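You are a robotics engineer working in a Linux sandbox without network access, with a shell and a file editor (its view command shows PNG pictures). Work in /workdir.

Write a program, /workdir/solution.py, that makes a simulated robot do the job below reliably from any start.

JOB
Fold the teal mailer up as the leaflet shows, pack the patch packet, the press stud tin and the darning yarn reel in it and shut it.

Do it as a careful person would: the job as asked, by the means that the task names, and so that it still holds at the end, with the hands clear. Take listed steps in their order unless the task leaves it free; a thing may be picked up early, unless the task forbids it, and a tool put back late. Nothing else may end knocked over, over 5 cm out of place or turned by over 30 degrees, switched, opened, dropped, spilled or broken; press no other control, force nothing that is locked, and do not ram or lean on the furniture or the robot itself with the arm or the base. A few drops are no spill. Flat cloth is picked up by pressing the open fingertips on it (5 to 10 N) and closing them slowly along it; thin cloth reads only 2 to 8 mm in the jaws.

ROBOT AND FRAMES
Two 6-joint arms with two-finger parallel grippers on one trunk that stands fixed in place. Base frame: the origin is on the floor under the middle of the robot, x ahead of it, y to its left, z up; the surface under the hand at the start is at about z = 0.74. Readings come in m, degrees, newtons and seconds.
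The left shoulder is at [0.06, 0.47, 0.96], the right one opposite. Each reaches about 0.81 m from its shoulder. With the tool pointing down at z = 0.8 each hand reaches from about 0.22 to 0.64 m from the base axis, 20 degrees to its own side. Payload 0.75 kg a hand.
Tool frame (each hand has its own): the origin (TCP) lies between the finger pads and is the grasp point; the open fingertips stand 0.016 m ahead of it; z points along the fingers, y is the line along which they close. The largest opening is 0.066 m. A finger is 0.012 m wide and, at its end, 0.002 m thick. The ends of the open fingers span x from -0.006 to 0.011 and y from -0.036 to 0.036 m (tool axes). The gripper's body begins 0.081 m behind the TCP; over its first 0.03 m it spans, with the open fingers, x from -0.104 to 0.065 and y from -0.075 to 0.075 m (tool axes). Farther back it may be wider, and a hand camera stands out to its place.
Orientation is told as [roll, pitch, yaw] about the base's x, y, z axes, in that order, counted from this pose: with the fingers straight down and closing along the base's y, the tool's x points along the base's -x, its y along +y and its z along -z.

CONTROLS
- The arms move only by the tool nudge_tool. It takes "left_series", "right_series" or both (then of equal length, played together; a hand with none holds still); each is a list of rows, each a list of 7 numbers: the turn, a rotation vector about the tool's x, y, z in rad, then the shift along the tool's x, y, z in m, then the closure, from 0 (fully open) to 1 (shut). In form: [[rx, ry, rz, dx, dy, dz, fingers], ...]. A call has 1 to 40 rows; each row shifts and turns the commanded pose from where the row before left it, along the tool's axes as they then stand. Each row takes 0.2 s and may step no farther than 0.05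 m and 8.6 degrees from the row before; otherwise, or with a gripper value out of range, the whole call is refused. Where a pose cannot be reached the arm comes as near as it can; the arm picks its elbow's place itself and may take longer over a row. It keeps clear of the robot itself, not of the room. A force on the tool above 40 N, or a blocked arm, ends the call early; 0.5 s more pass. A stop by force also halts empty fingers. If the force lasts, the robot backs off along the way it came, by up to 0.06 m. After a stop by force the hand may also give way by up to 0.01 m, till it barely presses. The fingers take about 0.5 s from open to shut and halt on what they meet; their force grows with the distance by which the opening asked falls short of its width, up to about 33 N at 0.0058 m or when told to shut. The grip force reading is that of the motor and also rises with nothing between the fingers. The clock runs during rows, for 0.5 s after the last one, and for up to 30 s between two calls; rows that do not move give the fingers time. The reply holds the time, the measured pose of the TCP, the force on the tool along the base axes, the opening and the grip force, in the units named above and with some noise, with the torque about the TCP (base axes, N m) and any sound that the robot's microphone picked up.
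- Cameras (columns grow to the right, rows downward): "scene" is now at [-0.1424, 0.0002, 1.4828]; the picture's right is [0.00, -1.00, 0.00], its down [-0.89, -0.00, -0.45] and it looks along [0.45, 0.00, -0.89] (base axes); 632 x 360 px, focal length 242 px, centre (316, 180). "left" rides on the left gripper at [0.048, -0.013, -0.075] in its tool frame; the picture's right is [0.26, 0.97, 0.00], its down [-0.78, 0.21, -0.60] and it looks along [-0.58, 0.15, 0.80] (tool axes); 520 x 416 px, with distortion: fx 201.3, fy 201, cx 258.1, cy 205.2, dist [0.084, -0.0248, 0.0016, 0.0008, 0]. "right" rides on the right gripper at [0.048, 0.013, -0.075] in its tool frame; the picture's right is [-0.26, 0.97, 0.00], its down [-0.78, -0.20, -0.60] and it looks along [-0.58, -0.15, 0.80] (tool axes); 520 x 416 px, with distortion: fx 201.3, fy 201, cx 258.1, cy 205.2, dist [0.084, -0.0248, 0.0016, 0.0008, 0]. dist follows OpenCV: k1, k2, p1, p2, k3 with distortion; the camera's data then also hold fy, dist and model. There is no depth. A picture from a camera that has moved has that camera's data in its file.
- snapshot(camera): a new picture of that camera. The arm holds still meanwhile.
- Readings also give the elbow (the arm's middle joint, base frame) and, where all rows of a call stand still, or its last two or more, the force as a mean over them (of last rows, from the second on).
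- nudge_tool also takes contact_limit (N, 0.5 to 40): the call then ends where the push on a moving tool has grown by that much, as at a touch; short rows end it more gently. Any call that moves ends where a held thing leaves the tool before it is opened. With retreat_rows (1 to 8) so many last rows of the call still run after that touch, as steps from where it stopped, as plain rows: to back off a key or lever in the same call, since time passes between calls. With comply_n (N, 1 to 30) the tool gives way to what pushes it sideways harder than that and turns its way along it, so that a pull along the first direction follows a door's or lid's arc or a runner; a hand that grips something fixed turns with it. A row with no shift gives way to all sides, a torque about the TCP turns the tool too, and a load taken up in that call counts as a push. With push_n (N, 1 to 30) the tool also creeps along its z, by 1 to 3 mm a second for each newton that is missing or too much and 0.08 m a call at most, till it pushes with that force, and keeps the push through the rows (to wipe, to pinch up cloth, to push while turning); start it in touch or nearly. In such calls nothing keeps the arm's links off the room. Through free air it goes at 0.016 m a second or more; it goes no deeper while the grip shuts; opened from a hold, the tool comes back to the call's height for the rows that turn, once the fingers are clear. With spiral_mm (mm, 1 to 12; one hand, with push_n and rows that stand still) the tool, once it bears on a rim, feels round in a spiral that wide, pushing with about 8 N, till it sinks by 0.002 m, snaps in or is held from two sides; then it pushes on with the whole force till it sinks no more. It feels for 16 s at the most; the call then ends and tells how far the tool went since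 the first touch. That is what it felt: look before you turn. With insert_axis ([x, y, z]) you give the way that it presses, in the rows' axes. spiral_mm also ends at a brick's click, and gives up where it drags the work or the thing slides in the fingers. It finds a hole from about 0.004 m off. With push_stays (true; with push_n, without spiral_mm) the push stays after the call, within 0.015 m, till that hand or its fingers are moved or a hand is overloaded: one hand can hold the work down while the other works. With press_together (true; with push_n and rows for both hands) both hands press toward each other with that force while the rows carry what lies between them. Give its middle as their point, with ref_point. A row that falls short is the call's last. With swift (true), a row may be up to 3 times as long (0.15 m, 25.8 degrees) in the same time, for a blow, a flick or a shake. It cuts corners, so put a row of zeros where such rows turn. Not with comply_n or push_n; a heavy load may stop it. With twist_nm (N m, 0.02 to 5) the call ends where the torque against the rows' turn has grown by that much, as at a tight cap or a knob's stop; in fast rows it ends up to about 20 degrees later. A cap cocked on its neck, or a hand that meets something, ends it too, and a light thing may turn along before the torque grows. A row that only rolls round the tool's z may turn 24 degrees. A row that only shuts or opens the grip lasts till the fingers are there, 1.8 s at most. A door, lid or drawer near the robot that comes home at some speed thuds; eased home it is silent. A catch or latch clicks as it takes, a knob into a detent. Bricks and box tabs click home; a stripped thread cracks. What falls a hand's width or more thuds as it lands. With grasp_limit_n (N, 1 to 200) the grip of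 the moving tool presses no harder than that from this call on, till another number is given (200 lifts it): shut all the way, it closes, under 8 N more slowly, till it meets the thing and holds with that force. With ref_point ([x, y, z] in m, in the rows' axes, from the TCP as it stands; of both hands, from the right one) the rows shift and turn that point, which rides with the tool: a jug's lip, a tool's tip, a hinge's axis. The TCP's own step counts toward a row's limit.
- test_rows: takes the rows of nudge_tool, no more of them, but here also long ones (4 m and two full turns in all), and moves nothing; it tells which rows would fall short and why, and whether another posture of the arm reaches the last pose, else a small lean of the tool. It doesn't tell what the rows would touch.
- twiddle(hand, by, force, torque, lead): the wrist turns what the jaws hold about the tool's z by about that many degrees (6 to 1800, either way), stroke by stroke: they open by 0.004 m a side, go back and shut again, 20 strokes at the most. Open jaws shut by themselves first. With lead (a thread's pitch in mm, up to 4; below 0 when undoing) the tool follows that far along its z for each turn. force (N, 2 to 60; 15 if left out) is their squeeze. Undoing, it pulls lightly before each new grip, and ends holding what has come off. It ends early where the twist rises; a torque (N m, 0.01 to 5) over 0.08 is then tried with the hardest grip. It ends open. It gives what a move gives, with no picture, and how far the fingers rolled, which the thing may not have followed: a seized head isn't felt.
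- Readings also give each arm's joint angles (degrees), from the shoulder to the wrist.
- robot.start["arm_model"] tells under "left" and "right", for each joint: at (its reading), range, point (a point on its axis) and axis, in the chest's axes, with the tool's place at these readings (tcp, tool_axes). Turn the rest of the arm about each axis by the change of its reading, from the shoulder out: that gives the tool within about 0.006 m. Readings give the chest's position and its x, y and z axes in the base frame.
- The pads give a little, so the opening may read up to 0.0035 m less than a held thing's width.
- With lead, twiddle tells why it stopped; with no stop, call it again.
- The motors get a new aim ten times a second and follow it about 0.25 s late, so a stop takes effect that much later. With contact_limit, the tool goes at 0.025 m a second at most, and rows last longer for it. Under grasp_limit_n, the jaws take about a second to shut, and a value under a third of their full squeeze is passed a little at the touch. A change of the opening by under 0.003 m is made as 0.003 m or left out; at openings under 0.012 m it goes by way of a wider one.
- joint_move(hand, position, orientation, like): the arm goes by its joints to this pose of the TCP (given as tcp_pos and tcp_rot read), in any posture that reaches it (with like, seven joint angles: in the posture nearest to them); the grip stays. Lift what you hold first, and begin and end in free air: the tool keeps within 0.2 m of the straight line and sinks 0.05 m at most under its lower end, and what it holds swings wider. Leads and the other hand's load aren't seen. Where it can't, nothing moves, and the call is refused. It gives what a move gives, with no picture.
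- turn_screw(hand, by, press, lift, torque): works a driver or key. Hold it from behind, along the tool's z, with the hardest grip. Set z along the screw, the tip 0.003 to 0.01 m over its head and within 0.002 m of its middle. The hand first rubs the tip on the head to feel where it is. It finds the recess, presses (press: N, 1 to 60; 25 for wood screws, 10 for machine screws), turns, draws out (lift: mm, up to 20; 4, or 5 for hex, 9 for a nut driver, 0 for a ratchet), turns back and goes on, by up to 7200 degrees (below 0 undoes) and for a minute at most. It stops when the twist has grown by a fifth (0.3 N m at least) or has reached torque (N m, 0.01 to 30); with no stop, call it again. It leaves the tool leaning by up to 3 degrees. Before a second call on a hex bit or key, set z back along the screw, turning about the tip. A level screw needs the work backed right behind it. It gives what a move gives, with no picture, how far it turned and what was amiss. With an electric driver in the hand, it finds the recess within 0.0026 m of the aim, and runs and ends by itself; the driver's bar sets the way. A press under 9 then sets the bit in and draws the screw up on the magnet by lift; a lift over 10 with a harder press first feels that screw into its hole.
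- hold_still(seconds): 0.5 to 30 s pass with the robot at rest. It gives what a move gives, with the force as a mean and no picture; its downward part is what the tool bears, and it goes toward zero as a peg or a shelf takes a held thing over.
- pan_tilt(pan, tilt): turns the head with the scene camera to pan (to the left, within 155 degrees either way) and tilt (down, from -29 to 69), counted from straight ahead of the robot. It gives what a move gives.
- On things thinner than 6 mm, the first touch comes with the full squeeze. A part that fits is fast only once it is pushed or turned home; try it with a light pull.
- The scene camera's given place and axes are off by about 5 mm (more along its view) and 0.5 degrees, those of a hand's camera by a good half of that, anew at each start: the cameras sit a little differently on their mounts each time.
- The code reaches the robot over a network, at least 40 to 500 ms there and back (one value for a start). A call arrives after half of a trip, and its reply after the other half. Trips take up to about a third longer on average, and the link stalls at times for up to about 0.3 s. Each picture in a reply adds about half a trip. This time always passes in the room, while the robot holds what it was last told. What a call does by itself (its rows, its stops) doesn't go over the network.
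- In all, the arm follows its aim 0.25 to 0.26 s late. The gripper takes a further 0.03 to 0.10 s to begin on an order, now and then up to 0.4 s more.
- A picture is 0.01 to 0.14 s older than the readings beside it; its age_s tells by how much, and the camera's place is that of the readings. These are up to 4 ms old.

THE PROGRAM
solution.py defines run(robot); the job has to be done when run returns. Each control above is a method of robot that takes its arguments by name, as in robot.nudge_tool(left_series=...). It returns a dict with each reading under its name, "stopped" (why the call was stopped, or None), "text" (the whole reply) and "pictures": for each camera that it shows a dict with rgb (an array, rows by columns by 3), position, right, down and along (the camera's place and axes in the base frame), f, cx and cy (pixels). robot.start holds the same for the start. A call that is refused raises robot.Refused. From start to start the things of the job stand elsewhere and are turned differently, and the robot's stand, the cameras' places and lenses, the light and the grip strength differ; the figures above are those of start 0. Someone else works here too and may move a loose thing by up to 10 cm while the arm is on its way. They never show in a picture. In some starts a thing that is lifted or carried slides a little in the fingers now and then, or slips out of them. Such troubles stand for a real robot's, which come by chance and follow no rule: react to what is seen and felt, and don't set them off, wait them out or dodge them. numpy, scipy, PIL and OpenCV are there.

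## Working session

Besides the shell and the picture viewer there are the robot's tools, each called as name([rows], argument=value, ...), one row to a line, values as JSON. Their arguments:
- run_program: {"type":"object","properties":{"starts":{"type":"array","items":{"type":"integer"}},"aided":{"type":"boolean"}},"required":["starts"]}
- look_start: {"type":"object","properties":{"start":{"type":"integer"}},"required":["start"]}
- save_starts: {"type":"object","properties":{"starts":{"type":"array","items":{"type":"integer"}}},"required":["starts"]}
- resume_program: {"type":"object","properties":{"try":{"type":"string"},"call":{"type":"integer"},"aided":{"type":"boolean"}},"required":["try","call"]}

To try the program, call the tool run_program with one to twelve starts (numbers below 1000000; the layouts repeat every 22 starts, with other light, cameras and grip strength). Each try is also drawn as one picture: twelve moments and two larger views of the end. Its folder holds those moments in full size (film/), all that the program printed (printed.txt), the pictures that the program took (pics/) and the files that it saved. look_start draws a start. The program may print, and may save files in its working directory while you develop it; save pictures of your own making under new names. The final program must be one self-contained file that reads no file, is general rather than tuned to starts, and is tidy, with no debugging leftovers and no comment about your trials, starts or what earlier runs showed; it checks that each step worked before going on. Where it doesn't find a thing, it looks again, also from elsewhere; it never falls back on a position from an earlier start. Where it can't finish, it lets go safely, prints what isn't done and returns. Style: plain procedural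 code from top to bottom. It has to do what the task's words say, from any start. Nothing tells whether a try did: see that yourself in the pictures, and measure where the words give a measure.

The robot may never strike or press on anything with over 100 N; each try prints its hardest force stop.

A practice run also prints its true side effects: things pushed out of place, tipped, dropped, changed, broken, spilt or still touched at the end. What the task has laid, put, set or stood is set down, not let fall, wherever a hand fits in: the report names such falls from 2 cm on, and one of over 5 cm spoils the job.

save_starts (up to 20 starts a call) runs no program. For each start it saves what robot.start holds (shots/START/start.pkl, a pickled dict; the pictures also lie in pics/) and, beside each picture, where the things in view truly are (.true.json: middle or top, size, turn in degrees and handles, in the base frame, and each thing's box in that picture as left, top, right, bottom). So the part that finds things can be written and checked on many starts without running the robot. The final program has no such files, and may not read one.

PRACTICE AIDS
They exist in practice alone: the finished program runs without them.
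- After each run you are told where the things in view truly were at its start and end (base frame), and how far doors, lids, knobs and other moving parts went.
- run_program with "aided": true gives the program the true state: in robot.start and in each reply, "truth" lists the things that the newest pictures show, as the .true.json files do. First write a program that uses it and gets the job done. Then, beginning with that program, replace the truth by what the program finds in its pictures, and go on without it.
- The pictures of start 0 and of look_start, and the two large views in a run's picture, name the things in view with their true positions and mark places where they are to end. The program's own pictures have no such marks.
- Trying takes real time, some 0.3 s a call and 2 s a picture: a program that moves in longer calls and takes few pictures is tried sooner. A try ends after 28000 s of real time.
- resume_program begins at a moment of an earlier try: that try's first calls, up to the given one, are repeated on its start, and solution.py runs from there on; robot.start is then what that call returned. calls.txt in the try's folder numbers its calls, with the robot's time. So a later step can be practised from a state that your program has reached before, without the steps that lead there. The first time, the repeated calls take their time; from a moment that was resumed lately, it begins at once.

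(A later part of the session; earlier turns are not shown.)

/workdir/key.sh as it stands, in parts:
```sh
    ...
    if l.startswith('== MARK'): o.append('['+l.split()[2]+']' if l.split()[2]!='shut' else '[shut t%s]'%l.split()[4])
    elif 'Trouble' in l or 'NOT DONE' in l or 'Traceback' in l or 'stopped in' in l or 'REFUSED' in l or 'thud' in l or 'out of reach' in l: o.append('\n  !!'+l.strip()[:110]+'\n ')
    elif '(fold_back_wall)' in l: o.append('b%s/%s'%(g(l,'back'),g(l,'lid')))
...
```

run_program(starts=[1,3,8,10,11,12,15,16,18,19], aided=true)

```text
start 1: the program ran to its end; ended at 643 s after 370 calls; force stops 0; side effects: none; picture: runs/047_start1/film.png
truly, at the start (base frame, m): teal mailer middle [0.376, 0.039, 0.741], turned -100.0 degrees; patch packet middle [0.345, 0.331, 0.749], turned 4.0 degrees; teal mailer inside top [0.38, 0.038, 0.743], turned -100.0 degrees; press stud tin middle [0.364, -0.319, 0.75], turned -50.0 degrees; darning yarn reel middle [0.538, -0.291, 0.755], turned -115.0 degrees; teal mailer right inner wall middle [0.342, -0.145, 0.741], turned to 0.0 degrees (shut 90.0, open 0.0); teal mailer right wall top middle [0.348, -0.114, 0.741], turned to 0.0 degrees (shut 90.0, open 0.0); teal mailer front wall middle [0.295, 0.054, 0.741], turned to 0.0 degrees (shut 90.0, open 0.0); teal mailer right outer wall middle [0.354, -0.082, 0.741], turned to -0.0 degrees (shut 90.0, open 0.0); teal mailer right back ear middle [0.436, -0.088, 0.741], turned to 0.0 degrees (shut 90.0, open 0.0); teal mailer left front ear middle [0.316, 0.165, 0.741], turned to -0.0 degrees (shut 90.0, open 0.0); teal mailer right front ear middle [0.275, -0.058, 0.741], turned to -0.0 degrees (shut 90.0, open 0.0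); teal mailer left outer wall middle [0.398, 0.159, 0.741], turned to -0.0 degrees (shut 90.0, open 0.0); teal mailer right lid wing middle [0.52, -0.093, 0.741], turned to 0.0 degrees (shut 90.0, open 0.0); teal mailer left wall top middle [0.404, 0.191, 0.741], turned to 0.0 degrees (shut 90.0, open 0.0); teal mailer left inner wall middle [0.41, 0.222, 0.741], turned to 0.0 degrees (shut 90.0, open 0.0)
truly, at the end (base frame, m): teal mailer left wall top middle [0.375, 0.09, 0.8], turned to 90.4 degrees (shut 90.0, open 0.0); teal mailer right wall top middle [0.37, -0.09, 0.799], turned to 93.5 degrees (shut 90.0, open 0.0); teal mailer left outer wall middle [0.375, 0.093, 0.771], turned to 89.5 degrees (shut 90.0, open 0.0); teal mailer right outer wall middle [0.37, -0.094, 0.771], turned to 89.5 degrees (shut 90.0, open 0.0); teal mailer left inner wall middle [0.375, 0.086, 0.771], turned to 88.9 degrees (shut 90.0, open 0.0); teal mailer right lid wing middle [0.371, -0.08, 0.776], turned to 94.5 degrees (shut 90.0, open 0.0); teal mailer lid middle [0.373, 0.0, 0.797], turned to 91.5 degrees (shut 90.0, open 0.0); teal mailer front wall middle [0.318, 0.001, 0.77], turned to 89.3 degrees (shut 90.0, open 0.0); teal mailer tuck flap middle [0.321, 0.001, 0.769], turned to 88.1 degrees (shut 90.0, open 0.0)
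truly, parts that move: teal mailer right inner wall turns from 90 (shut) to 0 (open) degrees: 0 at the start, 0 to 108.8 on the way, 85.8 at the end; teal mailer right wall top turns from 90 (shut) to 0 (open) degrees: 0 at the start, 0 to 97.9 on the way, 93.5 at the end; teal mailer front wall turns from 90 (shut) to 0 (open) degrees: 0 at the start, -3.5 to 90.9 on the way, 89.3 at the end; teal mailer right outer wall turns from 90 (shut) to 0 (open) degrees: -0 at the start, -1.1 to 89.9 on the way, 89.5 at the end; teal mailer right back ear turns from 90 (shut) to 0 (open) degrees: 0 at the start, -14.4 to 162.2 on the way, 89.5 at the end; teal mailer left front ear turns from 90 (shut) to 0 (open) degrees: -0 at the start, -0 to 166.3 on the way, 89.5 at the end; teal mailer right front ear turns from 90 (shut) to 0 (open) degrees: -0 at the start, -1.5 to 163.9 on the way, 89.5 at the end; teal mailer left outer wall turns from 90 (shut) to 0 (open) degrees: -0 at the start, -1.3 to 90.3 on the way, 89.5 at the end

start 3: the program ran to its end; ended at 547 s after 319 calls; force stops 4, the hardest at 40 N; side effects: none; picture: runs/047_start3/film.png
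truly, at the start (base frame, m): teal mailer middle [0.329, -0.014, 0.741], turned -96.0 degrees; patch packet middle [0.472, 0.223, 0.749], turned -27.0 degrees; teal mailer inside top [0.333, -0.014, 0.743], turned -96.0 degrees; press stud tin middle [0.417, -0.222, 0.75], turned -58.0 degrees; darning yarn reel middle [0.59, -0.176, 0.755], turned -101.0 degrees; teal mailer left wall top middle [0.346, 0.14, 0.741], turned to 0.0 degrees (shut 90.0, open 0.0); teal mailer left outer wall middle [0.343, 0.108, 0.741], turned to -0.0 degrees (shut 90.0, open 0.0); teal mailer left inner wall middle [0.35, 0.172, 0.741], turned to 0.0 degrees (shut 90.0, open 0.0); teal mailer left front ear middle [0.261, 0.108, 0.741], turned to -0.0 degrees (shut 90.0, open 0.0); teal mailer left back ear middle [0.423, 0.09, 0.741], turned to 0.0 degrees (shut 90.0, open 0.0); teal mailer front wall middle [0.247, -0.004, 0.741], turned to -0.0 degrees (shut 90.0, open 0.0); teal mailer right wall top middle [0.312, -0.168, 0.741], turned to 0.0 degrees (shut 90.0, open 0.0); teal mailer right outer wall middle [0.316, -0.135, 0.741], turned to -0.0 degrees (shut 90.0, open 0.0); teal mailer right inner wall middle [0.309, -0.199, 0.741], turned to 0.0 degrees (shut 90.0, open 0.0); teal mailer back wall middle [0.412, -0.023, 0.741], turned to -0.0 degrees (shut 90.0, open 0.0); teal mailer left lid wing middle [0.505, 0.071, 0.741], turned to 0.0 degrees (shut 90.0, open 0.0)
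truly, at the end (base frame, m): teal mailer middle [0.383, -0.001, 0.741], turned -90.0 degrees; patch packet middle [0.464, 0.321, 0.749], turned -27.0 degrees; teal mailer inside top [0.387, -0.001, 0.743], turned -90.0 degrees; press stud tin middle [0.412, -0.304, 0.75], turned -58.0 degrees; darning yarn reel middle [0.59, -0.176, 0.755], turned -101.0 degrees; teal mailer left lid wing middle [0.442, 0.102, 0.852], turned to 1.3 degrees (shut 90.0, open 0.0); teal mailer right lid wing middle [0.442, -0.105, 0.852], turned to 0.0 degrees (shut 90.0, open 0.0); teal mailer right wall top middle [0.383, -0.131, 0.79], turned to 43.7 degrees (shut 90.0, open 0.0); teal mailer right inner wall middle [0.383, -0.104, 0.805], turned to 62.1 degrees (shut 90.0, open 0.0); teal mailer left inner wall middle [0.384, 0.185, 0.742], turned to -0.0 degrees (shut 90.0, open 0.0); teal mailer left wall top middle [0.384, 0.154, 0.742], turned to 0.1 degrees (shut 90.0, open 0.0); teal mailer right front ear middle [0.331, -0.094, 0.778], turned to 83.7 degrees (shut 90.0, open 0.0); teal mailer right outer wall middle [0.383, -0.113, 0.764], turned to 50.9 degrees (shut 90.0, open 0.0); teal mailer left front ear middle [0.331, 0.088, 0.778], turned to 91.7 degrees (shut 90.0, open 0.0); teal mailer left outer wall middle [0.384, 0.121, 0.742], turned to 0.2 degrees (shut 90.0, open 0.0); teal mailer left back ear middle [0.418, 0.089, 0.772], turned to 89.5 degrees (shut 90.0, open 0.0)
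truly, parts that move: teal mailer left wall top turns from 90 (shut) to 0 (open) degrees: 0 at the start, 0 to 0.1 on the way, 0.1 at the end; teal mailer left outer wall turns from 90 (shut) to 0 (open) degrees: -0 at the start, -1.2 to 13.2 on the way, 0.2 at the end; teal mailer left inner wall turns from 90 (shut) to 0 (open) degrees: 0 at the start, 0 to 0 on the way, -0 at the end; teal mailer left front ear turns from 90 (shut) to 0 (open) degrees: -0 at the start, -1.3 to 163.9 on the way, 91.7 at the end; teal mailer left back ear turns from 90 (shut) to 0 (open) degrees: 0 at the start, -16.1 to 156.5 on the way, 89.5 at the end; teal mailer front wall turns from 90 (shut) to 0 (open) degrees: -0 at the start, -5.8 to 89.8 on the way, 51.6 at the end; teal mailer right wall top turns from 90 (shut) to 0 (open) degrees: 0 at the start, 0 to 83.9 on the way, 43.7 at the end; teal mailer right outer wall turns from 90 (shut) to 0 (open) degrees: -0 at the start, -1.2 to 90.1 on the way, 50.9 at the end

start 8: the program ran to its end; ended at 756 s after 473 calls; force stops 1, the hardest at 40 N; side effects: mk tin was dropped, not set down; press stud tin was let fall 7 cm into its place; picture: runs/047_start8/film.png
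truly, at the start (base frame, m): teal mailer middle [0.389, -0.011, 0.741], turned -52.0 degrees; patch packet middle [0.399, 0.347, 0.749], turned -22.0 degrees; teal mailer inside top [0.392, -0.009, 0.743], turned -52.0 degrees; press stud tin middle [0.29, -0.32, 0.75], turned -102.0 degrees; darning yarn reel middle [0.448, -0.245, 0.755], turned -93.0 degrees; teal mailer left outer wall middle [0.314, 0.086, 0.741], turned to -0.0 degrees (shut 90.0, open 0.0); teal mailer left back ear middle [0.384, 0.129, 0.741], turned to 0.0 degrees (shut 90.0, open 0.0); teal mailer left wall top middle [0.294, 0.111, 0.741], turned to 0.0 degrees (shut 90.0, open 0.0); teal mailer left inner wall middle [0.275, 0.137, 0.741], turned to 0.0 degrees (shut 90.0, open 0.0); teal mailer right front ear middle [0.393, -0.151, 0.741], turned to -0.0 degrees (shut 90.0, open 0.0); teal mailer right inner wall middle [0.503, -0.159, 0.741], turned to 0.0 degrees (shut 90.0, open 0.0); teal mailer left front ear middle [0.255, 0.029, 0.741], turned to -0.0 degrees (shut 90.0, open 0.0); teal mailer right wall top middle [0.483, -0.134, 0.741], turned to 0.0 degrees (shut 90.0, open 0.0); teal mailer back wall middle [0.454, 0.04, 0.741], turned to -0.0 degrees (shut 90.0, open 0.0); teal mailer right outer wall middle [0.463, -0.108, 0.741], turned to -0.0 degrees (shut 90.0, open 0.0); teal mailer left lid wing middle [0.456, 0.171, 0.741], turned to 0.0 degrees (shut 90.0, open 0.0)
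truly, at the end (base frame, m): teal mailer right wall top middle [0.379, -0.093, 0.799], turned to 91.4 degrees (shut 90.0, open 0.0); teal mailer left wall top middle [0.376, 0.087, 0.799], turned to 93.8 degrees (shut 90.0, open 0.0); teal mailer right outer wall middle [0.379, -0.097, 0.771], turned to 89.5 degrees (shut 90.0, open 0.0); teal mailer left outer wall middle [0.376, 0.09, 0.771], turned to 89.5 degrees (shut 90.0, open 0.0); teal mailer right lid wing middle [0.38, -0.083, 0.776], turned to 95.4 degrees (shut 90.0, open 0.0); teal mailer left inner wall middle [0.376, 0.083, 0.771], turned to 85.5 degrees (shut 90.0, open 0.0); teal mailer lid middle [0.378, -0.003, 0.797], turned to 91.5 degrees (shut 90.0, open 0.0); teal mailer front wall middle [0.323, -0.004, 0.77], turned to 89.3 degrees (shut 90.0, open 0.0); teal mailer tuck flap middle [0.326, -0.004, 0.769], turned to 88.1 degrees (shut 90.0, open 0.0)
truly, parts that move: teal mailer left outer wall turns from 90 (shut) to 0 (open) degrees: -0 at the start, -1.4 to 90.3 on the way, 89.5 at the end; teal mailer left back ear turns from 90 (shut) to 0 (open) degrees: 0 at the start, -28.4 to 162.7 on the way, 89.5 at the end; teal mailer left wall top turns from 90 (shut) to 0 (open) degrees: 0 at the start, 0 to 98.9 on the way, 93.8 at the end; teal mailer left inner wall turns from 90 (shut) to 0 (open) degrees: 0 at the start, 0 to 100.2 on the way, 85.5 at the end; teal mailer right front ear turns from 90 (shut) to 0 (open) degrees: -0 at the start, -0.5 to 166.2 on the way, 89.5 at the end; teal mailer right inner wall turns from 90 (shut) to 0 (open) degrees: 0 at the start, 0 to 110 on the way, 87.9 at the end; teal mailer left front ear turns from 90 (shut) to 0 (open) degrees: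 -0 at the start, -0 to 164.3 on the way, 89.5 at the end; teal mailer right wall top turns from 90 (shut) to 0 (open) degrees: 0 at the start, 0 to 98.3 on the way, 91.4 at the end

start 10: the program ran to its end; ended at 321 s after 213 calls; force stops 0; side effects: none; picture: runs/047_start10/film.png
truly, at the start (base frame, m): teal mailer middle [0.366, -0.017, 0.741], turned -94.0 degrees; patch packet middle [0.496, 0.297, 0.749], turned -14.0 degrees; teal mailer inside top [0.37, -0.017, 0.743], turned -94.0 degrees; press stud tin middle [0.38, -0.352, 0.75], turned -83.0 degrees; darning yarn reel middle [0.514, -0.235, 0.755], turned -62.0 degrees; teal mailer right inner wall middle [0.352, -0.203, 0.741], turned to 0.0 degrees (shut 90.0, open 0.0); teal mailer right wall top middle [0.354, -0.172, 0.741], turned to 0.0 degrees (shut 90.0, open 0.0); teal mailer right back ear middle [0.439, -0.137, 0.741], turned to 0.0 degrees (shut 90.0, open 0.0); teal mailer right outer wall middle [0.357, -0.139, 0.741], turned to -0.0 degrees (shut 90.0, open 0.0); teal mailer right lid wing middle [0.523, -0.133, 0.741], turned to 0.0 degrees (shut 90.0, open 0.0); teal mailer right front ear middle [0.276, -0.124, 0.741], turned to -0.0 degrees (shut 90.0, open 0.0); teal mailer back wall middle [0.449, -0.024, 0.741], turned to -0.0 degrees (shut 90.0, open 0.0); teal mailer left front ear middle [0.294, 0.102, 0.741], turned to -0.0 degrees (shut 90.0, open 0.0); teal mailer front wall middle [0.284, -0.011, 0.741], turned to 0.0 degrees (shut 90.0, open 0.0); teal mailer left outer wall middle [0.376, 0.105, 0.741], turned to -0.0 degrees (shut 90.0, open 0.0); teal mailer lid middle [0.53, -0.03, 0.741], turned to -0.0 degrees (shut 90.0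, open 0.0)
truly, at the end (base frame, m): teal mailer middle [0.391, -0.023, 0.741], turned -102.0 degrees; patch packet middle [0.494, 0.32, 0.749], turned -14.0 degrees; teal mailer inside top [0.395, -0.024, 0.743], turned -102.0 degrees; press stud tin middle [0.38, -0.352, 0.75], turned -83.0 degrees; darning yarn reel middle [0.514, -0.235, 0.755], turned -62.0 degrees; teal mailer right lid wing middle [0.445, -0.14, 0.85], turned to 0.0 degrees (shut 90.0, open 0.0); teal mailer right inner wall middle [0.352, -0.205, 0.743], turned to 1.2 degrees (shut 90.0, open 0.0); teal mailer right wall top middle [0.358, -0.174, 0.742], turned to 1.1 degrees (shut 90.0, open 0.0); teal mailer right back ear middle [0.43, -0.147, 0.768], turned to -8.9 degrees (shut 90.0, open 0.0); teal mailer right front ear middle [0.298, -0.119, 0.763], turned to 1.2 degrees (shut 90.0, open 0.0); teal mailer right outer wall middle [0.365, -0.143, 0.742], turned to 0.2 degrees (shut 90.0, open 0.0); teal mailer left front ear middle [0.351, 0.101, 0.767], turned to 16.8 degrees (shut 90.0, open 0.0); teal mailer left inner wall middle [0.431, 0.159, 0.742], turned to 0.8 degrees (shut 90.0, open 0.0); teal mailer tuck flap middle [0.481, -0.043, 0.926], turned to 0.0 degrees (shut 90.0, open 0.0); teal mailer left wall top middle [0.424, 0.128, 0.742], turned to 0.6 degrees (shut 90.0, open 0.0); teal mailer left lid wing middle [0.489, 0.061, 0.85], turned to 0.9 degrees (shut 90.0, open 0.0)
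truly, parts that move: teal mailer right inner wall turns from 90 (shut) to 0 (open) degrees: 0 at the start, 0 to 1.5 on the way, 1.2 at the end; teal mailer right wall top turns from 90 (shut) to 0 (open) degrees: 0 at the start, 0 to 1.5 on the way, 1.1 at the end; teal mailer right back ear turns from 90 (shut) to 0 (open) degrees: 0 at the start, -12.3 to 0 on the way, -8.9 at the end; teal mailer right outer wall turns from 90 (shut) to 0 (open) degrees: -0 at the start, -1.2 to 2.5 on the way, 0.2 at the end; teal mailer right lid wing turns from 90 (shut) to 0 (open) degrees: 0 at the start, 0 to 0 on the way, 0 at the end; teal mailer right front ear turns from 90 (shut) to 0 (open) degrees: -0 at the start, -0.4 to 1.4 on the way, 1.2 at the end; teal mailer back wall turns from 90 (shut) to 0 (open) degrees: -0 at the start, -0.4 to 148 on the way, 76.7 at the end; teal mailer left front ear turns from 90 (shut) to 0 (open) degrees: -0 at the start, -0 to 36.6 on the way, 16.8 at the end

start 11: the program ran to its end; ended at 819 s after 432 calls; force stops 0; side effects: none; picture: runs/047_start11/film.png
truly, at the start (base frame, m): teal mailer middle [0.352, -0.044, 0.741], turned -81.0 degrees; patch packet middle [0.424, 0.344, 0.749], turned 31.0 degrees; teal mailer inside top [0.356, -0.043, 0.743], turned -81.0 degrees; press stud tin middle [0.365, -0.337, 0.75], turned -115.0 degrees; darning yarn reel middle [0.434, -0.323, 0.755], turned -104.0 degrees; teal mailer left wall top middle [0.328, 0.109, 0.741], turned to 0.0 degrees (shut 90.0, open 0.0); teal mailer left outer wall middle [0.333, 0.077, 0.741], turned to -0.0 degrees (shut 90.0, open 0.0); teal mailer left inner wall middle [0.324, 0.141, 0.741], turned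 to 0.0 degrees (shut 90.0, open 0.0); teal mailer left back ear middle [0.415, 0.081, 0.741], turned to 0.0 degrees (shut 90.0, open 0.0); teal mailer left front ear middle [0.254, 0.056, 0.741], turned to -0.0 degrees (shut 90.0, open 0.0); teal mailer left lid wing middle [0.499, 0.083, 0.741], turned to 0.0 degrees (shut 90.0, open 0.0); teal mailer back wall middle [0.434, -0.031, 0.741], turned to -0.0 degrees (shut 90.0, open 0.0); teal mailer front wall middle [0.27, -0.056, 0.741], turned to 0.0 degrees (shut 90.0, open 0.0); teal mailer right front ear middle [0.288, -0.168, 0.741], turned to -0.0 degrees (shut 90.0, open 0.0); teal mailer right outer wall middle [0.37, -0.165, 0.741], turned to -0.0 degrees (shut 90.0, open 0.0); teal mailer lid middle [0.514, -0.019, 0.741], turned to -0.0 degrees (shut 90.0, open 0.0)
truly, at the end (base frame, m): teal mailer right wall top middle [0.367, -0.095, 0.8], turned to 90.3 degrees (shut 90.0, open 0.0); teal mailer left wall top middle [0.371, 0.085, 0.799], turned to 94.0 degrees (shut 90.0, open 0.0); teal mailer right outer wall middle [0.367, -0.098, 0.771], turned to 89.5 degrees (shut 90.0, open 0.0); teal mailer left outer wall middle [0.371, 0.089, 0.771], turned to 89.5 degrees (shut 90.0, open 0.0); teal mailer right lid wing middle [0.368, -0.084, 0.776], turned to 97.1 degrees (shut 90.0, open 0.0); teal mailer left inner wall middle [0.371, 0.081, 0.771], turned to 85.3 degrees (shut 90.0, open 0.0); teal mailer lid middle [0.369, -0.005, 0.797], turned to 91.5 degrees (shut 90.0, open 0.0); teal mailer front wall middle [0.315, -0.004, 0.77], turned to 89.3 degrees (shut 90.0, open 0.0); teal mailer tuck flap middle [0.318, -0.004, 0.769], turned to 88.1 degrees (shut 90.0, open 0.0)
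truly, parts that move: teal mailer left wall top turns from 90 (shut) to 0 (open) degrees: 0 at the start, -0.1 to 98.6 on the way, 94 at the end; teal mailer left outer wall turns from 90 (shut) to 0 (open) degrees: -0 at the start, -1.2 to 90.4 on the way, 89.5 at the end; teal mailer left inner wall turns from 90 (shut) to 0 (open) degrees: 0 at the start, 0 to 98.1 on the way, 85.3 at the end; teal mailer left back ear turns from 90 (shut) to 0 (open) degrees: 0 at the start, -29.5 to 166.7 on the way, 89.5 at the end; teal mailer left front ear turns from 90 (shut) to 0 (open) degrees: -0 at the start, -0 to 166.6 on the way, 89.5 at the end; teal mailer left lid wing turns from 90 (shut) to 0 (open) degrees: 0 at the start, 0 to 164.7 on the way, 96.1 at the end; teal mailer back wall turns from 90 (shut) to 0 (open) degrees: -0 at the start, -0.8 to 148.5 on the way, 91.1 at the end; teal mailer front wall turns from 90 (shut) to 0 (open) degrees: 0 at the start, -4.1 to 90.8 on the way, 89.3 at the end

start 12: the program ran to its end; ended at 741 s after 419 calls; force stops 0; side effects: none; picture: runs/047_start12/film.png
truly, at the start (base frame, m): teal mailer middle [0.357, 0.033, 0.741], turned -119.0 degrees; patch packet middle [0.408, 0.314, 0.749], turned -27.0 degrees; teal mailer inside top [0.36, 0.031, 0.743], turned -119.0 degrees; press stud tin middle [0.411, -0.224, 0.75], turned -56.0 degrees; darning yarn reel middle [0.496, -0.321, 0.755], turned -125.0 degrees; teal mailer left front ear middle [0.34, 0.172, 0.741], turned to -0.0 degrees (shut 90.0, open 0.0); teal mailer left outer wall middle [0.416, 0.14, 0.741], turned to -0.0 degrees (shut 90.0, open 0.0); teal mailer left wall top middle [0.431, 0.168, 0.741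], turned to 0.0 degrees (shut 90.0, open 0.0); teal mailer left inner wall middle [0.447, 0.196, 0.741], turned to 0.0 degrees (shut 90.0, open 0.0); teal mailer left back ear middle [0.483, 0.093, 0.741], turned to 0.0 degrees (shut 90.0, open 0.0); teal mailer front wall middle [0.284, 0.072, 0.741], turned to 0.0 degrees (shut 90.0, open 0.0); teal mailer right back ear middle [0.374, -0.106, 0.741], turned to 0.0 degrees (shut 90.0, open 0.0); teal mailer right lid wing middle [0.452, -0.137, 0.741], turned to 0.0 degrees (shut 90.0, open 0.0); teal mailer right inner wall middle [0.267, -0.131, 0.741], turned to 0.0 degrees (shut 90.0, open 0.0); teal mailer right wall top middle [0.282, -0.103, 0.741], turned to 0.0 degrees (shut 90.0, open 0.0); teal mailer right outer wall middle [0.298, -0.075, 0.741], turned to -0.0 degrees (shut 90.0, open 0.0)
truly, at the end (base frame, m): teal mailer right wall top middle [0.368, -0.096, 0.799], turned to 92.0 degrees (shut 90.0, open 0.0); teal mailer left wall top middle [0.375, 0.084, 0.8], turned to 88.0 degrees (shut 90.0, open 0.0); teal mailer right outer wall middle [0.367, -0.099, 0.771], turned to 89.5 degrees (shut 90.0, open 0.0); teal mailer right lid wing middle [0.369, -0.085, 0.776], turned to 96.9 degrees (shut 90.0, open 0.0); teal mailer left outer wall middle [0.375, 0.087, 0.771], turned to 89.5 degrees (shut 90.0, open 0.0); teal mailer left inner wall middle [0.375, 0.08, 0.771], turned to 91.3 degrees (shut 90.0, open 0.0); teal mailer lid middle [0.372, -0.006, 0.797], turned to 91.5 degrees (shut 90.0, open 0.0); teal mailer front wall middle [0.317, -0.004, 0.77], turned to 89.3 degrees (shut 90.0, open 0.0); teal mailer tuck flap middle [0.32, -0.004, 0.769], turned to 88.1 degrees (shut 90.0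, open 0.0)
truly, parts that move: teal mailer left front ear turns from 90 (shut) to 0 (open) degrees: -0 at the start, -0 to 161.8 on the way, 89.5 at the end; teal mailer left outer wall turns from 90 (shut) to 0 (open) degrees: -0 at the start, -1.3 to 90.4 on the way, 89.5 at the end; teal mailer left wall top turns from 90 (shut) to 0 (open) degrees: 0 at the start, 0 to 99.1 on the way, 88 at the end; teal mailer left inner wall turns from 90 (shut) to 0 (open) degrees: 0 at the start, 0 to 98.8 on the way, 91.3 at the end; teal mailer left back ear turns from 90 (shut) to 0 (open) degrees: 0 at the start, -28.1 to 161 on the way, 89.5 at the end; teal mailer front wall turns from 90 (shut) to 0 (open) degrees: 0 at the start, -3.7 to 90.3 on the way, 89.3 at the end; teal mailer right back ear turns from 90 (shut) to 0 (open) degrees: 0 at the start, -28.1 to 161.5 on the way, 89.5 at the end; teal mailer right lid wing turns from 90 (shut) to 0 (open) degrees: 0 at the start, -0.8 to 167.3 on the way, 96.9 at the end

start 15: the program ran to its end; ended at 616 s after 396 calls; force stops 0; side effects: mk patches was dropped, not set down; mk tin was dropped, not set down; mk reel was dropped, not set down; patch packet was let fall 8 cm into its place; press stud tin was let fall 7 cm into its place; darning yarn reel was let fall 7 cm into its place; picture: runs/047_start15/film.png
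truly, at the start (base frame, m): teal mailer middle [0.372, -0.063, 0.741], turned -75.0 degrees; patch packet middle [0.482, 0.271, 0.749], turned 11.0 degrees; teal mailer inside top [0.376, -0.062, 0.743], turned -75.0 degrees; press stud tin middle [0.355, -0.325, 0.75], turned -59.0 degrees; darning yarn reel middle [0.515, -0.267, 0.755], turned -89.0 degrees; teal mailer right inner wall middle [0.421, -0.243, 0.741], turned to 0.0 degrees (shut 90.0, open 0.0); teal mailer right wall top middle [0.412, -0.212, 0.741], turned to 0.0 degrees (shut 90.0, open 0.0); teal mailer right outer wall middle [0.404, -0.181, 0.741], turned to -0.0 degrees (shut 90.0, open 0.0); teal mailer right front ear middle [0.323, -0.194, 0.741], turned to -0.0 degrees (shut 90.0, open 0.0); teal mailer right back ear middle [0.48, -0.151, 0.741], turned to 0.0 degrees (shut 90.0, open 0.0); teal mailer left front ear middle [0.264, 0.026, 0.741], turned to -0.0 degrees (shut 90.0, open 0.0); teal mailer left outer wall middle [0.34, 0.055, 0.741], turned to -0.0 degrees (shut 90.0, open 0.0); teal mailer left wall top middle [0.332, 0.087, 0.741], turned to 0.0 degrees (shut 90.0, open 0.0); teal mailer left inner wall middle [0.324, 0.117, 0.741], turned to 0.0 degrees (shut 90.0, open 0.0); teal mailer front wall middle [0.292, -0.084, 0.741], turned to 0.0 degrees (shut 90.0, open 0.0); teal mailer right lid wing middle [0.558, -0.12, 0.741], turned to 0.0 degrees (shut 90.0, open 0.0)
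truly, at the end (base frame, m): teal mailer middle [0.368, -0.009, 0.741], turned -88.0 degrees; patch packet middle [0.351, 0.033, 0.752], turned -178.0 degrees; teal mailer inside top [0.372, -0.008, 0.743], turned -88.0 degrees; press stud tin middle [0.388, -0.037, 0.753], turned 79.0 degrees; darning yarn reel middle [0.345, -0.006, 0.758], turned -9.0 degrees; teal mailer right lid wing middle [0.426, -0.11, 0.853], turned to 1.3 degrees (shut 90.0, open 0.0); teal mailer left lid wing middle [0.419, 0.097, 0.853], turned to 0.2 degrees (shut 90.0, open 0.0); teal mailer right wall top middle [0.371, -0.099, 0.799], turned to 94.0 degrees (shut 90.0, open 0.0); teal mailer left wall top middle [0.364, 0.082, 0.8], turned to 84.4 degrees (shut 90.0, open 0.0); teal mailer right outer wall middle [0.371, -0.102, 0.771], turned to 89.5 degrees (shut 90.0, open 0.0); teal mailer right inner wall middle [0.371, -0.095, 0.771], turned to 85.3 degrees (shut 90.0, open 0.0); teal mailer left outer wall middle [0.364, 0.085, 0.771], turned to 89.5 degrees (shut 90.0, open 0.0); teal mailer left inner wall middle [0.365, 0.078, 0.772], turned to 94.8 degrees (shut 90.0, open 0.0); teal mailer tuck flap middle [0.424, -0.006, 0.93], turned to -0.0 degrees (shut 90.0, open 0.0); teal mailer lid middle [0.423, -0.006, 0.852], turned to -0.2 degrees (shut 90.0, open 0.0); teal mailer front wall middle [0.314, -0.011, 0.77], turned to 90.1 degrees (shut 90.0, open 0.0)
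truly, parts that move: teal mailer right inner wall turns from 90 (shut) to 0 (open) degrees: 0 at the start, 0 to 109.5 on the way, 85.3 at the end; teal mailer right wall top turns from 90 (shut) to 0 (open) degrees: 0 at the start, 0 to 98.7 on the way, 94 at the end; teal mailer right outer wall turns from 90 (shut) to 0 (open) degrees: -0 at the start, -1.2 to 90.3 on the way, 89.5 at the end; teal mailer right front ear turns from 90 (shut) to 0 (open) degrees: -0 at the start, -2.4 to 164.6 on the way, 89.5 at the end; teal mailer right back ear turns from 90 (shut) to 0 (open) degrees: 0 at the start, -13.2 to 162.5 on the way, 89.5 at the end; teal mailer left front ear turns from 90 (shut) to 0 (open) degrees: -0 at the start, -0 to 163.8 on the way, 89.5 at the end; teal mailer left outer wall turns from 90 (shut) to 0 (open) degrees: -0 at the start, -1.2 to 90.4 on the way, 89.5 at the end; teal mailer left wall top turns from 90 (shut) to 0 (open) degrees: 0 at the start, -0.1 to 98.9 on the way, 84.4 at the end

start 16: the program ran to its end; ended at 618 s after 353 calls; force stops 0; side effects: none; picture: runs/047_start16/film.png
truly, at the start (base frame, m): teal mailer middle [0.339, 0.02, 0.741], turned -108.0 degrees; patch packet middle [0.384, 0.327, 0.749], turned 25.0 degrees; teal mailer inside top [0.343, 0.019, 0.743], turned -108.0 degrees; press stud tin middle [0.373, -0.279, 0.75], turned -112.0 degrees; darning yarn reel middle [0.561, -0.272, 0.755], turned -58.0 degrees; teal mailer left front ear middle [0.296, 0.153, 0.741], turned to -0.0 degrees (shut 90.0, open 0.0); teal mailer left outer wall middle [0.377, 0.136, 0.741], turned to -0.0 degrees (shut 90.0, open 0.0); teal mailer left wall top middle [0.387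, 0.167, 0.741], turned to 0.0 degrees (shut 90.0, open 0.0); teal mailer left inner wall middle [0.397, 0.197, 0.741], turned to 0.0 degrees (shut 90.0, open 0.0); teal mailer front wall middle [0.26, 0.046, 0.741], turned to 0.0 degrees (shut 90.0, open 0.0); teal mailer left back ear middle [0.452, 0.103, 0.741], turned to 0.0 degrees (shut 90.0, open 0.0); teal mailer back wall middle [0.418, -0.006, 0.741], turned to -0.0 degrees (shut 90.0, open 0.0); teal mailer right inner wall middle [0.281, -0.157, 0.741], turned to 0.0 degrees (shut 90.0, open 0.0); teal mailer right wall top middle [0.291, -0.127, 0.741], turned to 0.0 degrees (shut 90.0, open 0.0); teal mailer right outer wall middle [0.301, -0.096, 0.741], turned to -0.0 degrees (shut 90.0, open 0.0); teal mailer right back ear middle [0.381, -0.113, 0.741], turned to 0.0 degrees (shut 90.0, open 0.0)
truly, at the end (base frame, m): teal mailer left wall top middle [0.384, 0.099, 0.799], turned to 94.6 degrees (shut 90.0, open 0.0); teal mailer right wall top middle [0.377, -0.081, 0.8], turned to 85.1 degrees (shut 90.0, open 0.0); teal mailer left outer wall middle [0.384, 0.102, 0.771], turned to 89.6 degrees (shut 90.0, open 0.0); teal mailer left inner wall middle [0.384, 0.095, 0.77], turned to 84.6 degrees (shut 90.0, open 0.0); teal mailer right outer wall middle [0.377, -0.085, 0.771], turned to 89.5 degrees (shut 90.0, open 0.0); teal mailer right lid wing middle [0.378, -0.071, 0.776], turned to 94.8 degrees (shut 90.0, open 0.0); teal mailer lid middle [0.381, 0.009, 0.797], turned to 91.5 degrees (shut 90.0, open 0.0); teal mailer front wall middle [0.326, 0.011, 0.77], turned to 89.3 degrees (shut 90.0, open 0.0); teal mailer tuck flap middle [0.329, 0.011, 0.769], turned to 88.1 degrees (shut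 90.0, open 0.0); teal mailer back wall middle [0.434, 0.007, 0.771], turned to 91.1 degrees (shut 90.0, open 0.0)
truly, parts that move: teal mailer left front ear turns from 90 (shut) to 0 (open) degrees: -0 at the start, -0 to 164.2 on the way, 89.5 at the end; teal mailer left outer wall turns from 90 (shut) to 0 (open) degrees: -0 at the start, -1.2 to 90.3 on the way, 89.6 at the end; teal mailer left wall top turns from 90 (shut) to 0 (open) degrees: 0 at the start, 0 to 98.7 on the way, 94.6 at the end; teal mailer left inner wall turns from 90 (shut) to 0 (open) degrees: 0 at the start, 0 to 98.1 on the way, 84.6 at the end; teal mailer front wall turns from 90 (shut) to 0 (open) degrees: 0 at the start, -3.2 to 90.9 on the way, 89.3 at the end; teal mailer left back ear turns from 90 (shut) to 0 (open) degrees: 0 at the start, -27.8 to 165.5 on the way, 89.5 at the end; teal mailer back wall turns from 90 (shut) to 0 (open) degrees: -0 at the start, -0.4 to 148.2 on the way, 91.1 at the end; teal mailer right inner wall turns from 90 (shut) to 0 (open) degrees: 0 at the start, 0 to 109.6 on the way, 94.2 at the end

start 18: the program ran to its end; ended at 572 s after 360 calls; force stops 0; side effects: none; picture: runs/047_start18/film.png
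truly, at the start (base frame, m): teal mailer middle [0.342, -0.061, 0.741], turned -64.0 degrees; patch packet middle [0.413, 0.261, 0.749], turned 28.0 degrees; teal mailer inside top [0.345, -0.059, 0.743], turned -64.0 degrees; press stud tin middle [0.337, -0.313, 0.75], turned -102.0 degrees; darning yarn reel middle [0.446, -0.328, 0.755], turned -97.0 degrees; teal mailer right front ear middle [0.318, -0.199, 0.741], turned to -0.0 degrees (shut 90.0, open 0.0); teal mailer right inner wall middle [0.424, -0.228, 0.741], turned to 0.0 degrees (shut 90.0, open 0.0); teal mailer right wall top middle [0.41, -0.2, 0.741], turned to 0.0 degrees (shut 90.0, open 0.0); teal mailer right outer wall middle [0.395, -0.171, 0.741], turned to -0.0 degrees (shut 90.0, open 0.0); teal mailer left back ear middle [0.365, 0.077, 0.741], turned to 0.0 degrees (shut 90.0, open 0.0); teal mailer left outer wall middle [0.288, 0.049, 0.741], turned to -0.0 degrees (shut 90.0, open 0.0); teal mailer back wall middle [0.416, -0.024, 0.741], turned to -0.0 degrees (shut 90.0, open 0.0); teal mailer left wall top middle [0.273, 0.078, 0.741], turned to 0.0 degrees (shut 90.0, open 0.0); teal mailer left lid wing middle [0.444, 0.104, 0.741], turned to 0.0 degrees (shut 90.0, open 0.0); teal mailer left inner wall middle [0.26, 0.107, 0.741], turned to 0.0 degrees (shut 90.0, open 0.0); teal mailer lid middle [0.489, 0.011, 0.741], turned to -0.0 degrees (shut 90.0, open 0.0)
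truly, at the end (base frame, m): teal mailer left wall top middle [0.379, 0.095, 0.799], turned to 92.0 degrees (shut 90.0, open 0.0); teal mailer right wall top middle [0.375, -0.085, 0.799], turned to 94.5 degrees (shut 90.0, open 0.0); teal mailer left outer wall middle [0.379, 0.098, 0.771], turned to 89.5 degrees (shut 90.0, open 0.0); teal mailer right outer wall middle [0.375, -0.089, 0.771], turned to 89.5 degrees (shut 90.0, open 0.0); teal mailer left inner wall middle [0.379, 0.091, 0.771], turned to 87.3 degrees (shut 90.0, open 0.0); teal mailer right lid wing middle [0.376, -0.076, 0.776], turned to 94.2 degrees (shut 90.0, open 0.0); teal mailer lid middle [0.378, 0.005, 0.797], turned to 91.5 degrees (shut 90.0, open 0.0); teal mailer front wall middle [0.323, 0.006, 0.77], turned to 89.3 degrees (shut 90.0, open 0.0); teal mailer tuck flap middle [0.326, 0.006, 0.769], turned to 88.1 degrees (shut 90.0, open 0.0)
truly, parts that move: teal mailer right front ear turns from 90 (shut) to 0 (open) degrees: -0 at the start, -1 to 161.9 on the way, 89.5 at the end; teal mailer right inner wall turns from 90 (shut) to 0 (open) degrees: 0 at the start, 0 to 109.9 on the way, 84.7 at the end; teal mailer right wall top turns from 90 (shut) to 0 (open) degrees: 0 at the start, 0 to 98.6 on the way, 94.5 at the end; teal mailer right outer wall turns from 90 (shut) to 0 (open) degrees: -0 at the start, -1.3 to 90.3 on the way, 89.5 at the end; teal mailer left back ear turns from 90 (shut) to 0 (open) degrees: 0 at the start, -29 to 166.1 on the way, 89.5 at the end; teal mailer left outer wall turns from 90 (shut) to 0 (open) degrees: -0 at the start, -1.3 to 90.3 on the way, 89.5 at the end; teal mailer back wall turns from 90 (shut) to 0 (open) degrees: -0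 at the start, -0.7 to 148.5 on the way, 91.1 at the end; teal mailer left wall top turns from 90 (shut) to 0 (open) degrees: 0 at the start, 0 to 98.6 on the way, 92 at the end

start 19: the program ran to its end; ended at 634 s after 353 calls; force stops 0; side effects: none; picture: runs/047_start19/film.png
truly, at the start (base frame, m): teal mailer middle [0.324, 0.015, 0.741], turned -100.0 degrees; patch packet middle [0.342, 0.33, 0.749], turned -9.0 degrees; teal mailer inside top [0.328, 0.014, 0.743], turned -100.0 degrees; press stud tin middle [0.439, -0.206, 0.75], turned -56.0 degrees; darning yarn reel middle [0.512, -0.198, 0.755], turned -82.0 degrees; teal mailer right outer wall middle [0.303, -0.106, 0.741], turned to -0.0 degrees (shut 90.0, open 0.0); teal mailer right wall top middle [0.298, -0.138, 0.741], turned to 0.0 degrees (shut 90.0, open 0.0); teal mailer right inner wall middle [0.292, -0.169, 0.741], turned to 0.0 degrees (shut 90.0, open 0.0); teal mailer right back ear middle [0.385, -0.111, 0.741], turned to 0.0 degrees (shut 90.0, open 0.0); teal mailer right front ear middle [0.224, -0.083, 0.741], turned to -0.0 degrees (shut 90.0, open 0.0); teal mailer left outer wall middle [0.345, 0.135, 0.741], turned to -0.0 degrees (shut 90.0, open 0.0); teal mailer left wall top middle [0.351, 0.167, 0.741], turned to 0.0 degrees (shut 90.0, open 0.0); teal mailer left inner wall middle [0.356, 0.198, 0.741], turned to 0.0 degrees (shut 90.0, open 0.0); teal mailer left front ear middle [0.263, 0.141, 0.741], turned to -0.0 degrees (shut 90.0, open 0.0); teal mailer right lid wing middle [0.469, -0.115, 0.741], turned to 0.0 degrees (shut 90.0, open 0.0); teal mailer back wall middle [0.406, 0.0, 0.741], turned to -0.0 degrees (shut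 90.0, open 0.0)
truly, at the end (base frame, m): teal mailer left wall top middle [0.388, 0.085, 0.8], turned to 87.9 degrees (shut 90.0, open 0.0); teal mailer right wall top middle [0.37, -0.094, 0.799], turned to 94.6 degrees (shut 90.0, open 0.0); teal mailer left outer wall middle [0.389, 0.089, 0.771], turned to 89.5 degrees (shut 90.0, open 0.0); teal mailer right outer wall middle [0.369, -0.097, 0.771], turned to 89.6 degrees (shut 90.0, open 0.0); teal mailer left inner wall middle [0.388, 0.082, 0.771], turned to 91.4 degrees (shut 90.0, open 0.0); teal mailer right lid wing middle [0.372, -0.084, 0.776], turned to 95.0 degrees (shut 90.0, open 0.0); teal mailer lid middle [0.38, -0.004, 0.797], turned to 91.5 degrees (shut 90.0, open 0.0); teal mailer front wall middle [0.325, 0.001, 0.77], turned to 89.3 degrees (shut 90.0, open 0.0); teal mailer tuck flap middle [0.328, 0.001, 0.769], turned to 88.1 degrees (shut 90.0, open 0.0)
truly, parts that move: teal mailer right outer wall turns from 90 (shut) to 0 (open) degrees: -0 at the start, -1.1 to 90.2 on the way, 89.6 at the end; teal mailer right wall top turns from 90 (shut) to 0 (open) degrees: 0 at the start, 0 to 98 on the way, 94.6 at the end; teal mailer right inner wall turns from 90 (shut) to 0 (open) degrees: 0 at the start, 0 to 107.7 on the way, 84.6 at the end; teal mailer right back ear turns from 90 (shut) to 0 (open) degrees: 0 at the start, -12.5 to 164.7 on the way, 89.5 at the end; teal mailer right front ear turns from 90 (shut) to 0 (open) degrees: -0 at the start, -1.3 to 163.3 on the way, 89.5 at the end; teal mailer left outer wall turns from 90 (shut) to 0 (open) degrees: -0 at the start, -1.1 to 90.3 on the way, 89.5 at the end; teal mailer left wall top turns from 90 (shut) to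 0 (open) degrees: 0 at the start, 0 to 99 on the way, 87.9 at the end; teal mailer left inner wall turns from 90 (shut) to 0 (open) degrees: 0 at the start, 0 to 98.1 on the way, 91.4 at the end
```

```bash
cd /workdir && sed -i "s/or 'thud' in l/or 'thud' in l or 'FAULT' in l or 'Not done' in l/" key.sh && sh key.sh 047
```

```text
047_start1 flips:0 [cal] slide.. 
  !!FAULT lift -1
  [both] b149/8 [walls] b88/-3 e14.1 [lbe] b85/0 e14.1 [lfe] b84/0 e14.1 [rbe] b85/0 e14.4 [rfe] b85/0 gap:8.9:8.9 b87 t74/0 click:2 [rwall] b88/0 gap:8.9:8.9 b88 t94/0 click:2 [lwall] b89/0 in0.71 [packet] in1.0 [tin] 
  !!FAULT carry darning yarn reel 1
  
  !!Trouble: the right hand lost its grip
  [trouble] in1.0 [reel] [creased] w95,95 l0 t0 [wings] l2 t55 [tuck] l52 t112 l59 t113 l66 t112 l72 t112 l92 t88 [shut t642.6]
047_start10 flips:0 [cal] slide... [both] b148/10 [walls] b87/-3 e14.4 [lbe] b84/2 
  !!FAULT left front ear 1
  e14.0 
  !!Trouble: the left front ear does not stay folded
  [trouble] b77/2 e14.0 
  !!Trouble: the left front ear does not stay folded
  [trouble] b75/2 e13.7 
  !!Trouble: the left front ear does not stay folded
  [trouble] b75/2 e14.4 
  !!Trouble: the left front ear does not stay folded
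  [trouble] 
  !!Not done: fold in the left front ear; fold in the right back ear; fold in the right front ear; roll and lock t
 
047_start11 flips:0 [cal] slide.. [both] b148/8 [walls] b88/-4 e12.3 [lbe] b85/0 e14.4 [lfe] b85/0 e14.1 [rbe] b85/0 e13.7 [rfe] b85/0 gap:8.6:8.6 b87 t73/0 click:2 [rwall] b88/0 
  !!>> stopped in row 9 (left hand): the held thing left the tool; the commanded pose is now the measured one
  gap:8.6:8.6 b89 t90/0 click:2 [lwall] b89/0 
  !!>> stopped in row 5 (left hand): the held thing left the tool; the commanded pose is now the measured one
  
  !!Trouble: the left hand lost its grip
  [trouble] in0.82 [packet] 
  !!FAULT carry press stud tin 1
  
  !!Trouble: the right hand lost its grip
  [trouble] in1.0 [tin] in1.0 [reel] 
  !!FAULT wings -1
  
  !!Trouble: the left hand lost its grip
  [trouble] b90/0 [creased] w96,97 l0 t0 [wings] l2 t54 [tuck] l55 t116 l60 t116 l66 t115 l71 t111 l92 t88 [shut t819.2]
047_start12 flips:0 [cal] slide... [both] b148/8 [walls] b86/-5 e14.3 [lbe] b85/0 e14.0 [lfe] b84/0 e13.8 [rbe] b86/0 e13.8 [rfe] b86/0 
  !!>> stopped in row 9 (right hand): the held thing left the tool; the commanded pose is now the measured one
  gap:8.6:8.6 b86 t78/0 click:2 [rwall] b88/0 gap:8.6:8.6 b88 t92/0 click:2 [lwall] b90/0 
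  !!FAULT carry patch packet -1
  
  !!Trouble: the left hand lost its grip
  [trouble] in0.9 [packet] in1.0 [tin] 
  !!FAULT carry darning yarn reel 1
  
  !!Trouble: the right hand lost its grip
  [trouble] in1.0 [reel] [creased] w94,98 l0 t0 [wings] l2 t56 [tuck] l50 t116 l59 t117 l67 t117 l72 t117 l92 t88 [shut t741.1]
047_start15 flips:0 [cal] slide... [both] b148/8 [walls] b87/-3 e13.9 [lbe] b86/0 e13.9 [lfe] b84/0 e14.3 [rbe] b84/0 e13.9 [rfe] b84/0 gap:8.8:8.8 b86 t80/0 click:2 [rwall] b88/0 gap:8.8:8.8 b89 t94/0 click:2 [lwall] b90/0 
  !!FAULT over patch packet -1
  
  !!Trouble: the left hand lost its grip
  [trouble] [packet] 
  !!FAULT over press stud tin 1
  
  !!Trouble: the right hand lost its grip
  [trouble] in1.0 [tin] 
  !!FAULT over darning yarn reel 1
  
  !!Trouble: the right hand lost its grip
  [trouble] 
  !!Trouble: the darning yarn reel is not in sight
  [trouble] 
  !!Trouble: the darning yarn reel is not in sight
  [trouble] 
  !!Trouble: the darning yarn reel is not in sight
  [trouble] 
  !!Not done: pack the darning yarn reel; crease the lid's wings; fold in the lid's wings; crease the tuck flap; s
 
047_start16 flips:0 [cal] slide.. [both] b148/7 [walls] b87/-4 e12.2 [lbe] b86/0 e13.9 [lfe] b85/0 e13.6 [rbe] b84/0 e13.9 [rfe] b84/0 gap:8.7:8.7 b86 t73/0 click:2 [rwall] b88/0 gap:8.7:8.7 b89 t0/0 click:2 [lwall] b90/0 in0.86 [packet] in1.0 [tin] in1.0 [reel] [creased] w94,95 l0 t0 [wings] l2 t56 [tuck] l52 t108 l57 t110 l66 t110 l70 t110 l92 t88 [shut t618.0]
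047_start18 flips:0 [cal] slide... [both] b148/8 [walls] b87/-5 e14.0 [lbe] b84/0 e14.0 [lfe] b84/0 e14.3 [rbe] b85/0 e14.0 [rfe] b84/0 gap:8.7:8.7 b87 t76/0 click:2 [rwall] b88/0 gap:8.4:8.4 b88 t95/0 click:2 [lwall] b89/0 in0.86 [packet] in1.0 [tin] in1.0 [reel] [creased] w95,94 l0 t0 [wings] l0 t55 [tuck] l53 t109 l59 t110 l68 t108 l73 t107 l92 t88 [shut t571.7]
047_start19 flips:0 [cal] slide.. [both] b148/11 [walls] b87/-5 e14.4 [lbe] b84/0 e14.0 [lfe] b84/0 e12.7 [rbe] b86/0 e13.7 [rfe] b85/0 gap:8.8:9.0 b88 t80/0 click:2 [rwall] b88/0 gap:8.8:9.0 b88 t94/0 click:2 [lwall] b89/0 in0.76 [packet] in1.0 [tin] in1.0 [reel] [creased] w94,95 l0 t0 [wings] l2 t55 [tuck] l53 t104 l60 t106 l67 t106 l73 t105 l92 t88 [shut t634.3]
047_start3 flips:0 [cal] slide. [both] 
  !!FAULT fold -1
  
  !!>> stopped in row 2 (left hand): the force on the tool passed its limit at 40 N (the readings are from after t
  
  !!Trouble: a move was cut short
  [trouble] [both] b138/29 [walls] b82/11 e13.8 [lbe] b81/12 e13.8 
  !!Trouble: the left front ear does not stay folded
  [trouble] b80/12 e14.7 [lfe] b79/12 e12.3 [rbe] b82/12 e14.7 [rfe] b81/12 gap:8.5:8.5 b83 t71/0 
  !!Trouble: the right wall does not stay rolled
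  [trouble] b82/12 
  !!>> stopped in row 33 (right hand): the force on the tool passed its limit at 40 N (the readings are from after
  
  !!Trouble: a move was cut short
  [trouble] b81/12 
  !!>> stopped in row 33 (right hand): the force on the tool passed its limit at 40 N (the readings are from after
  
  !!Trouble: a move was cut short
  [trouble] b81/12 
  !!>> stopped in row 33 (right hand): the force on the tool passed its limit at 40 N (the readings are from after
  
  !!Trouble: a move was cut short
  [trouble] 
  !!Not done: roll and lock the right wall; roll and lock the left wall; pack the patch packet; pack the press stu
 
047_start8 flips:0 [cal] slide... [both] 
  !!FAULT fold 1
  
  !!>> stopped in row 2 (left hand): the force on the tool passed its limit at 40 N (the readings are from after t
  
  !!Trouble: a move was cut short
  [trouble] [both] b145/10 
  !!>> stopped in row 13 (right hand): the held thing left the tool; the commanded pose is now the measured one
  
  !!Trouble: the right hand lost its grip
  [trouble] [both] b148/7 [walls] b87/-3 e14.4 [lbe] b84/0 e13.8 [lfe] b84/0 e12.9 [rbe] b84/0 e14.1 [rfe] b84/0 gap:8.7:9.0 b87 t81/0 click:2 [rwall] b88/0 gap:8.7:8.7 b88 t91/0 click:2 [lwall] b89/0 
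  !!>> stopped in row 6 (left hand): the held thing left the tool; the commanded pose is now the measured one
  
  !!Trouble: the left hand lost its grip
  [trouble] in0.82 [packet] 
  !!FAULT over press stud tin 1
  
  !!Trouble: the right hand lost its grip
  [trouble] in1.0 [tin] in1.0 [reel] [creased] w95,95 l0 t0 [wings] l2 t55 [tuck] l51 t109 l58 t110 l66 t110 l71 t110 l92 t88 [shut t756.4]
```

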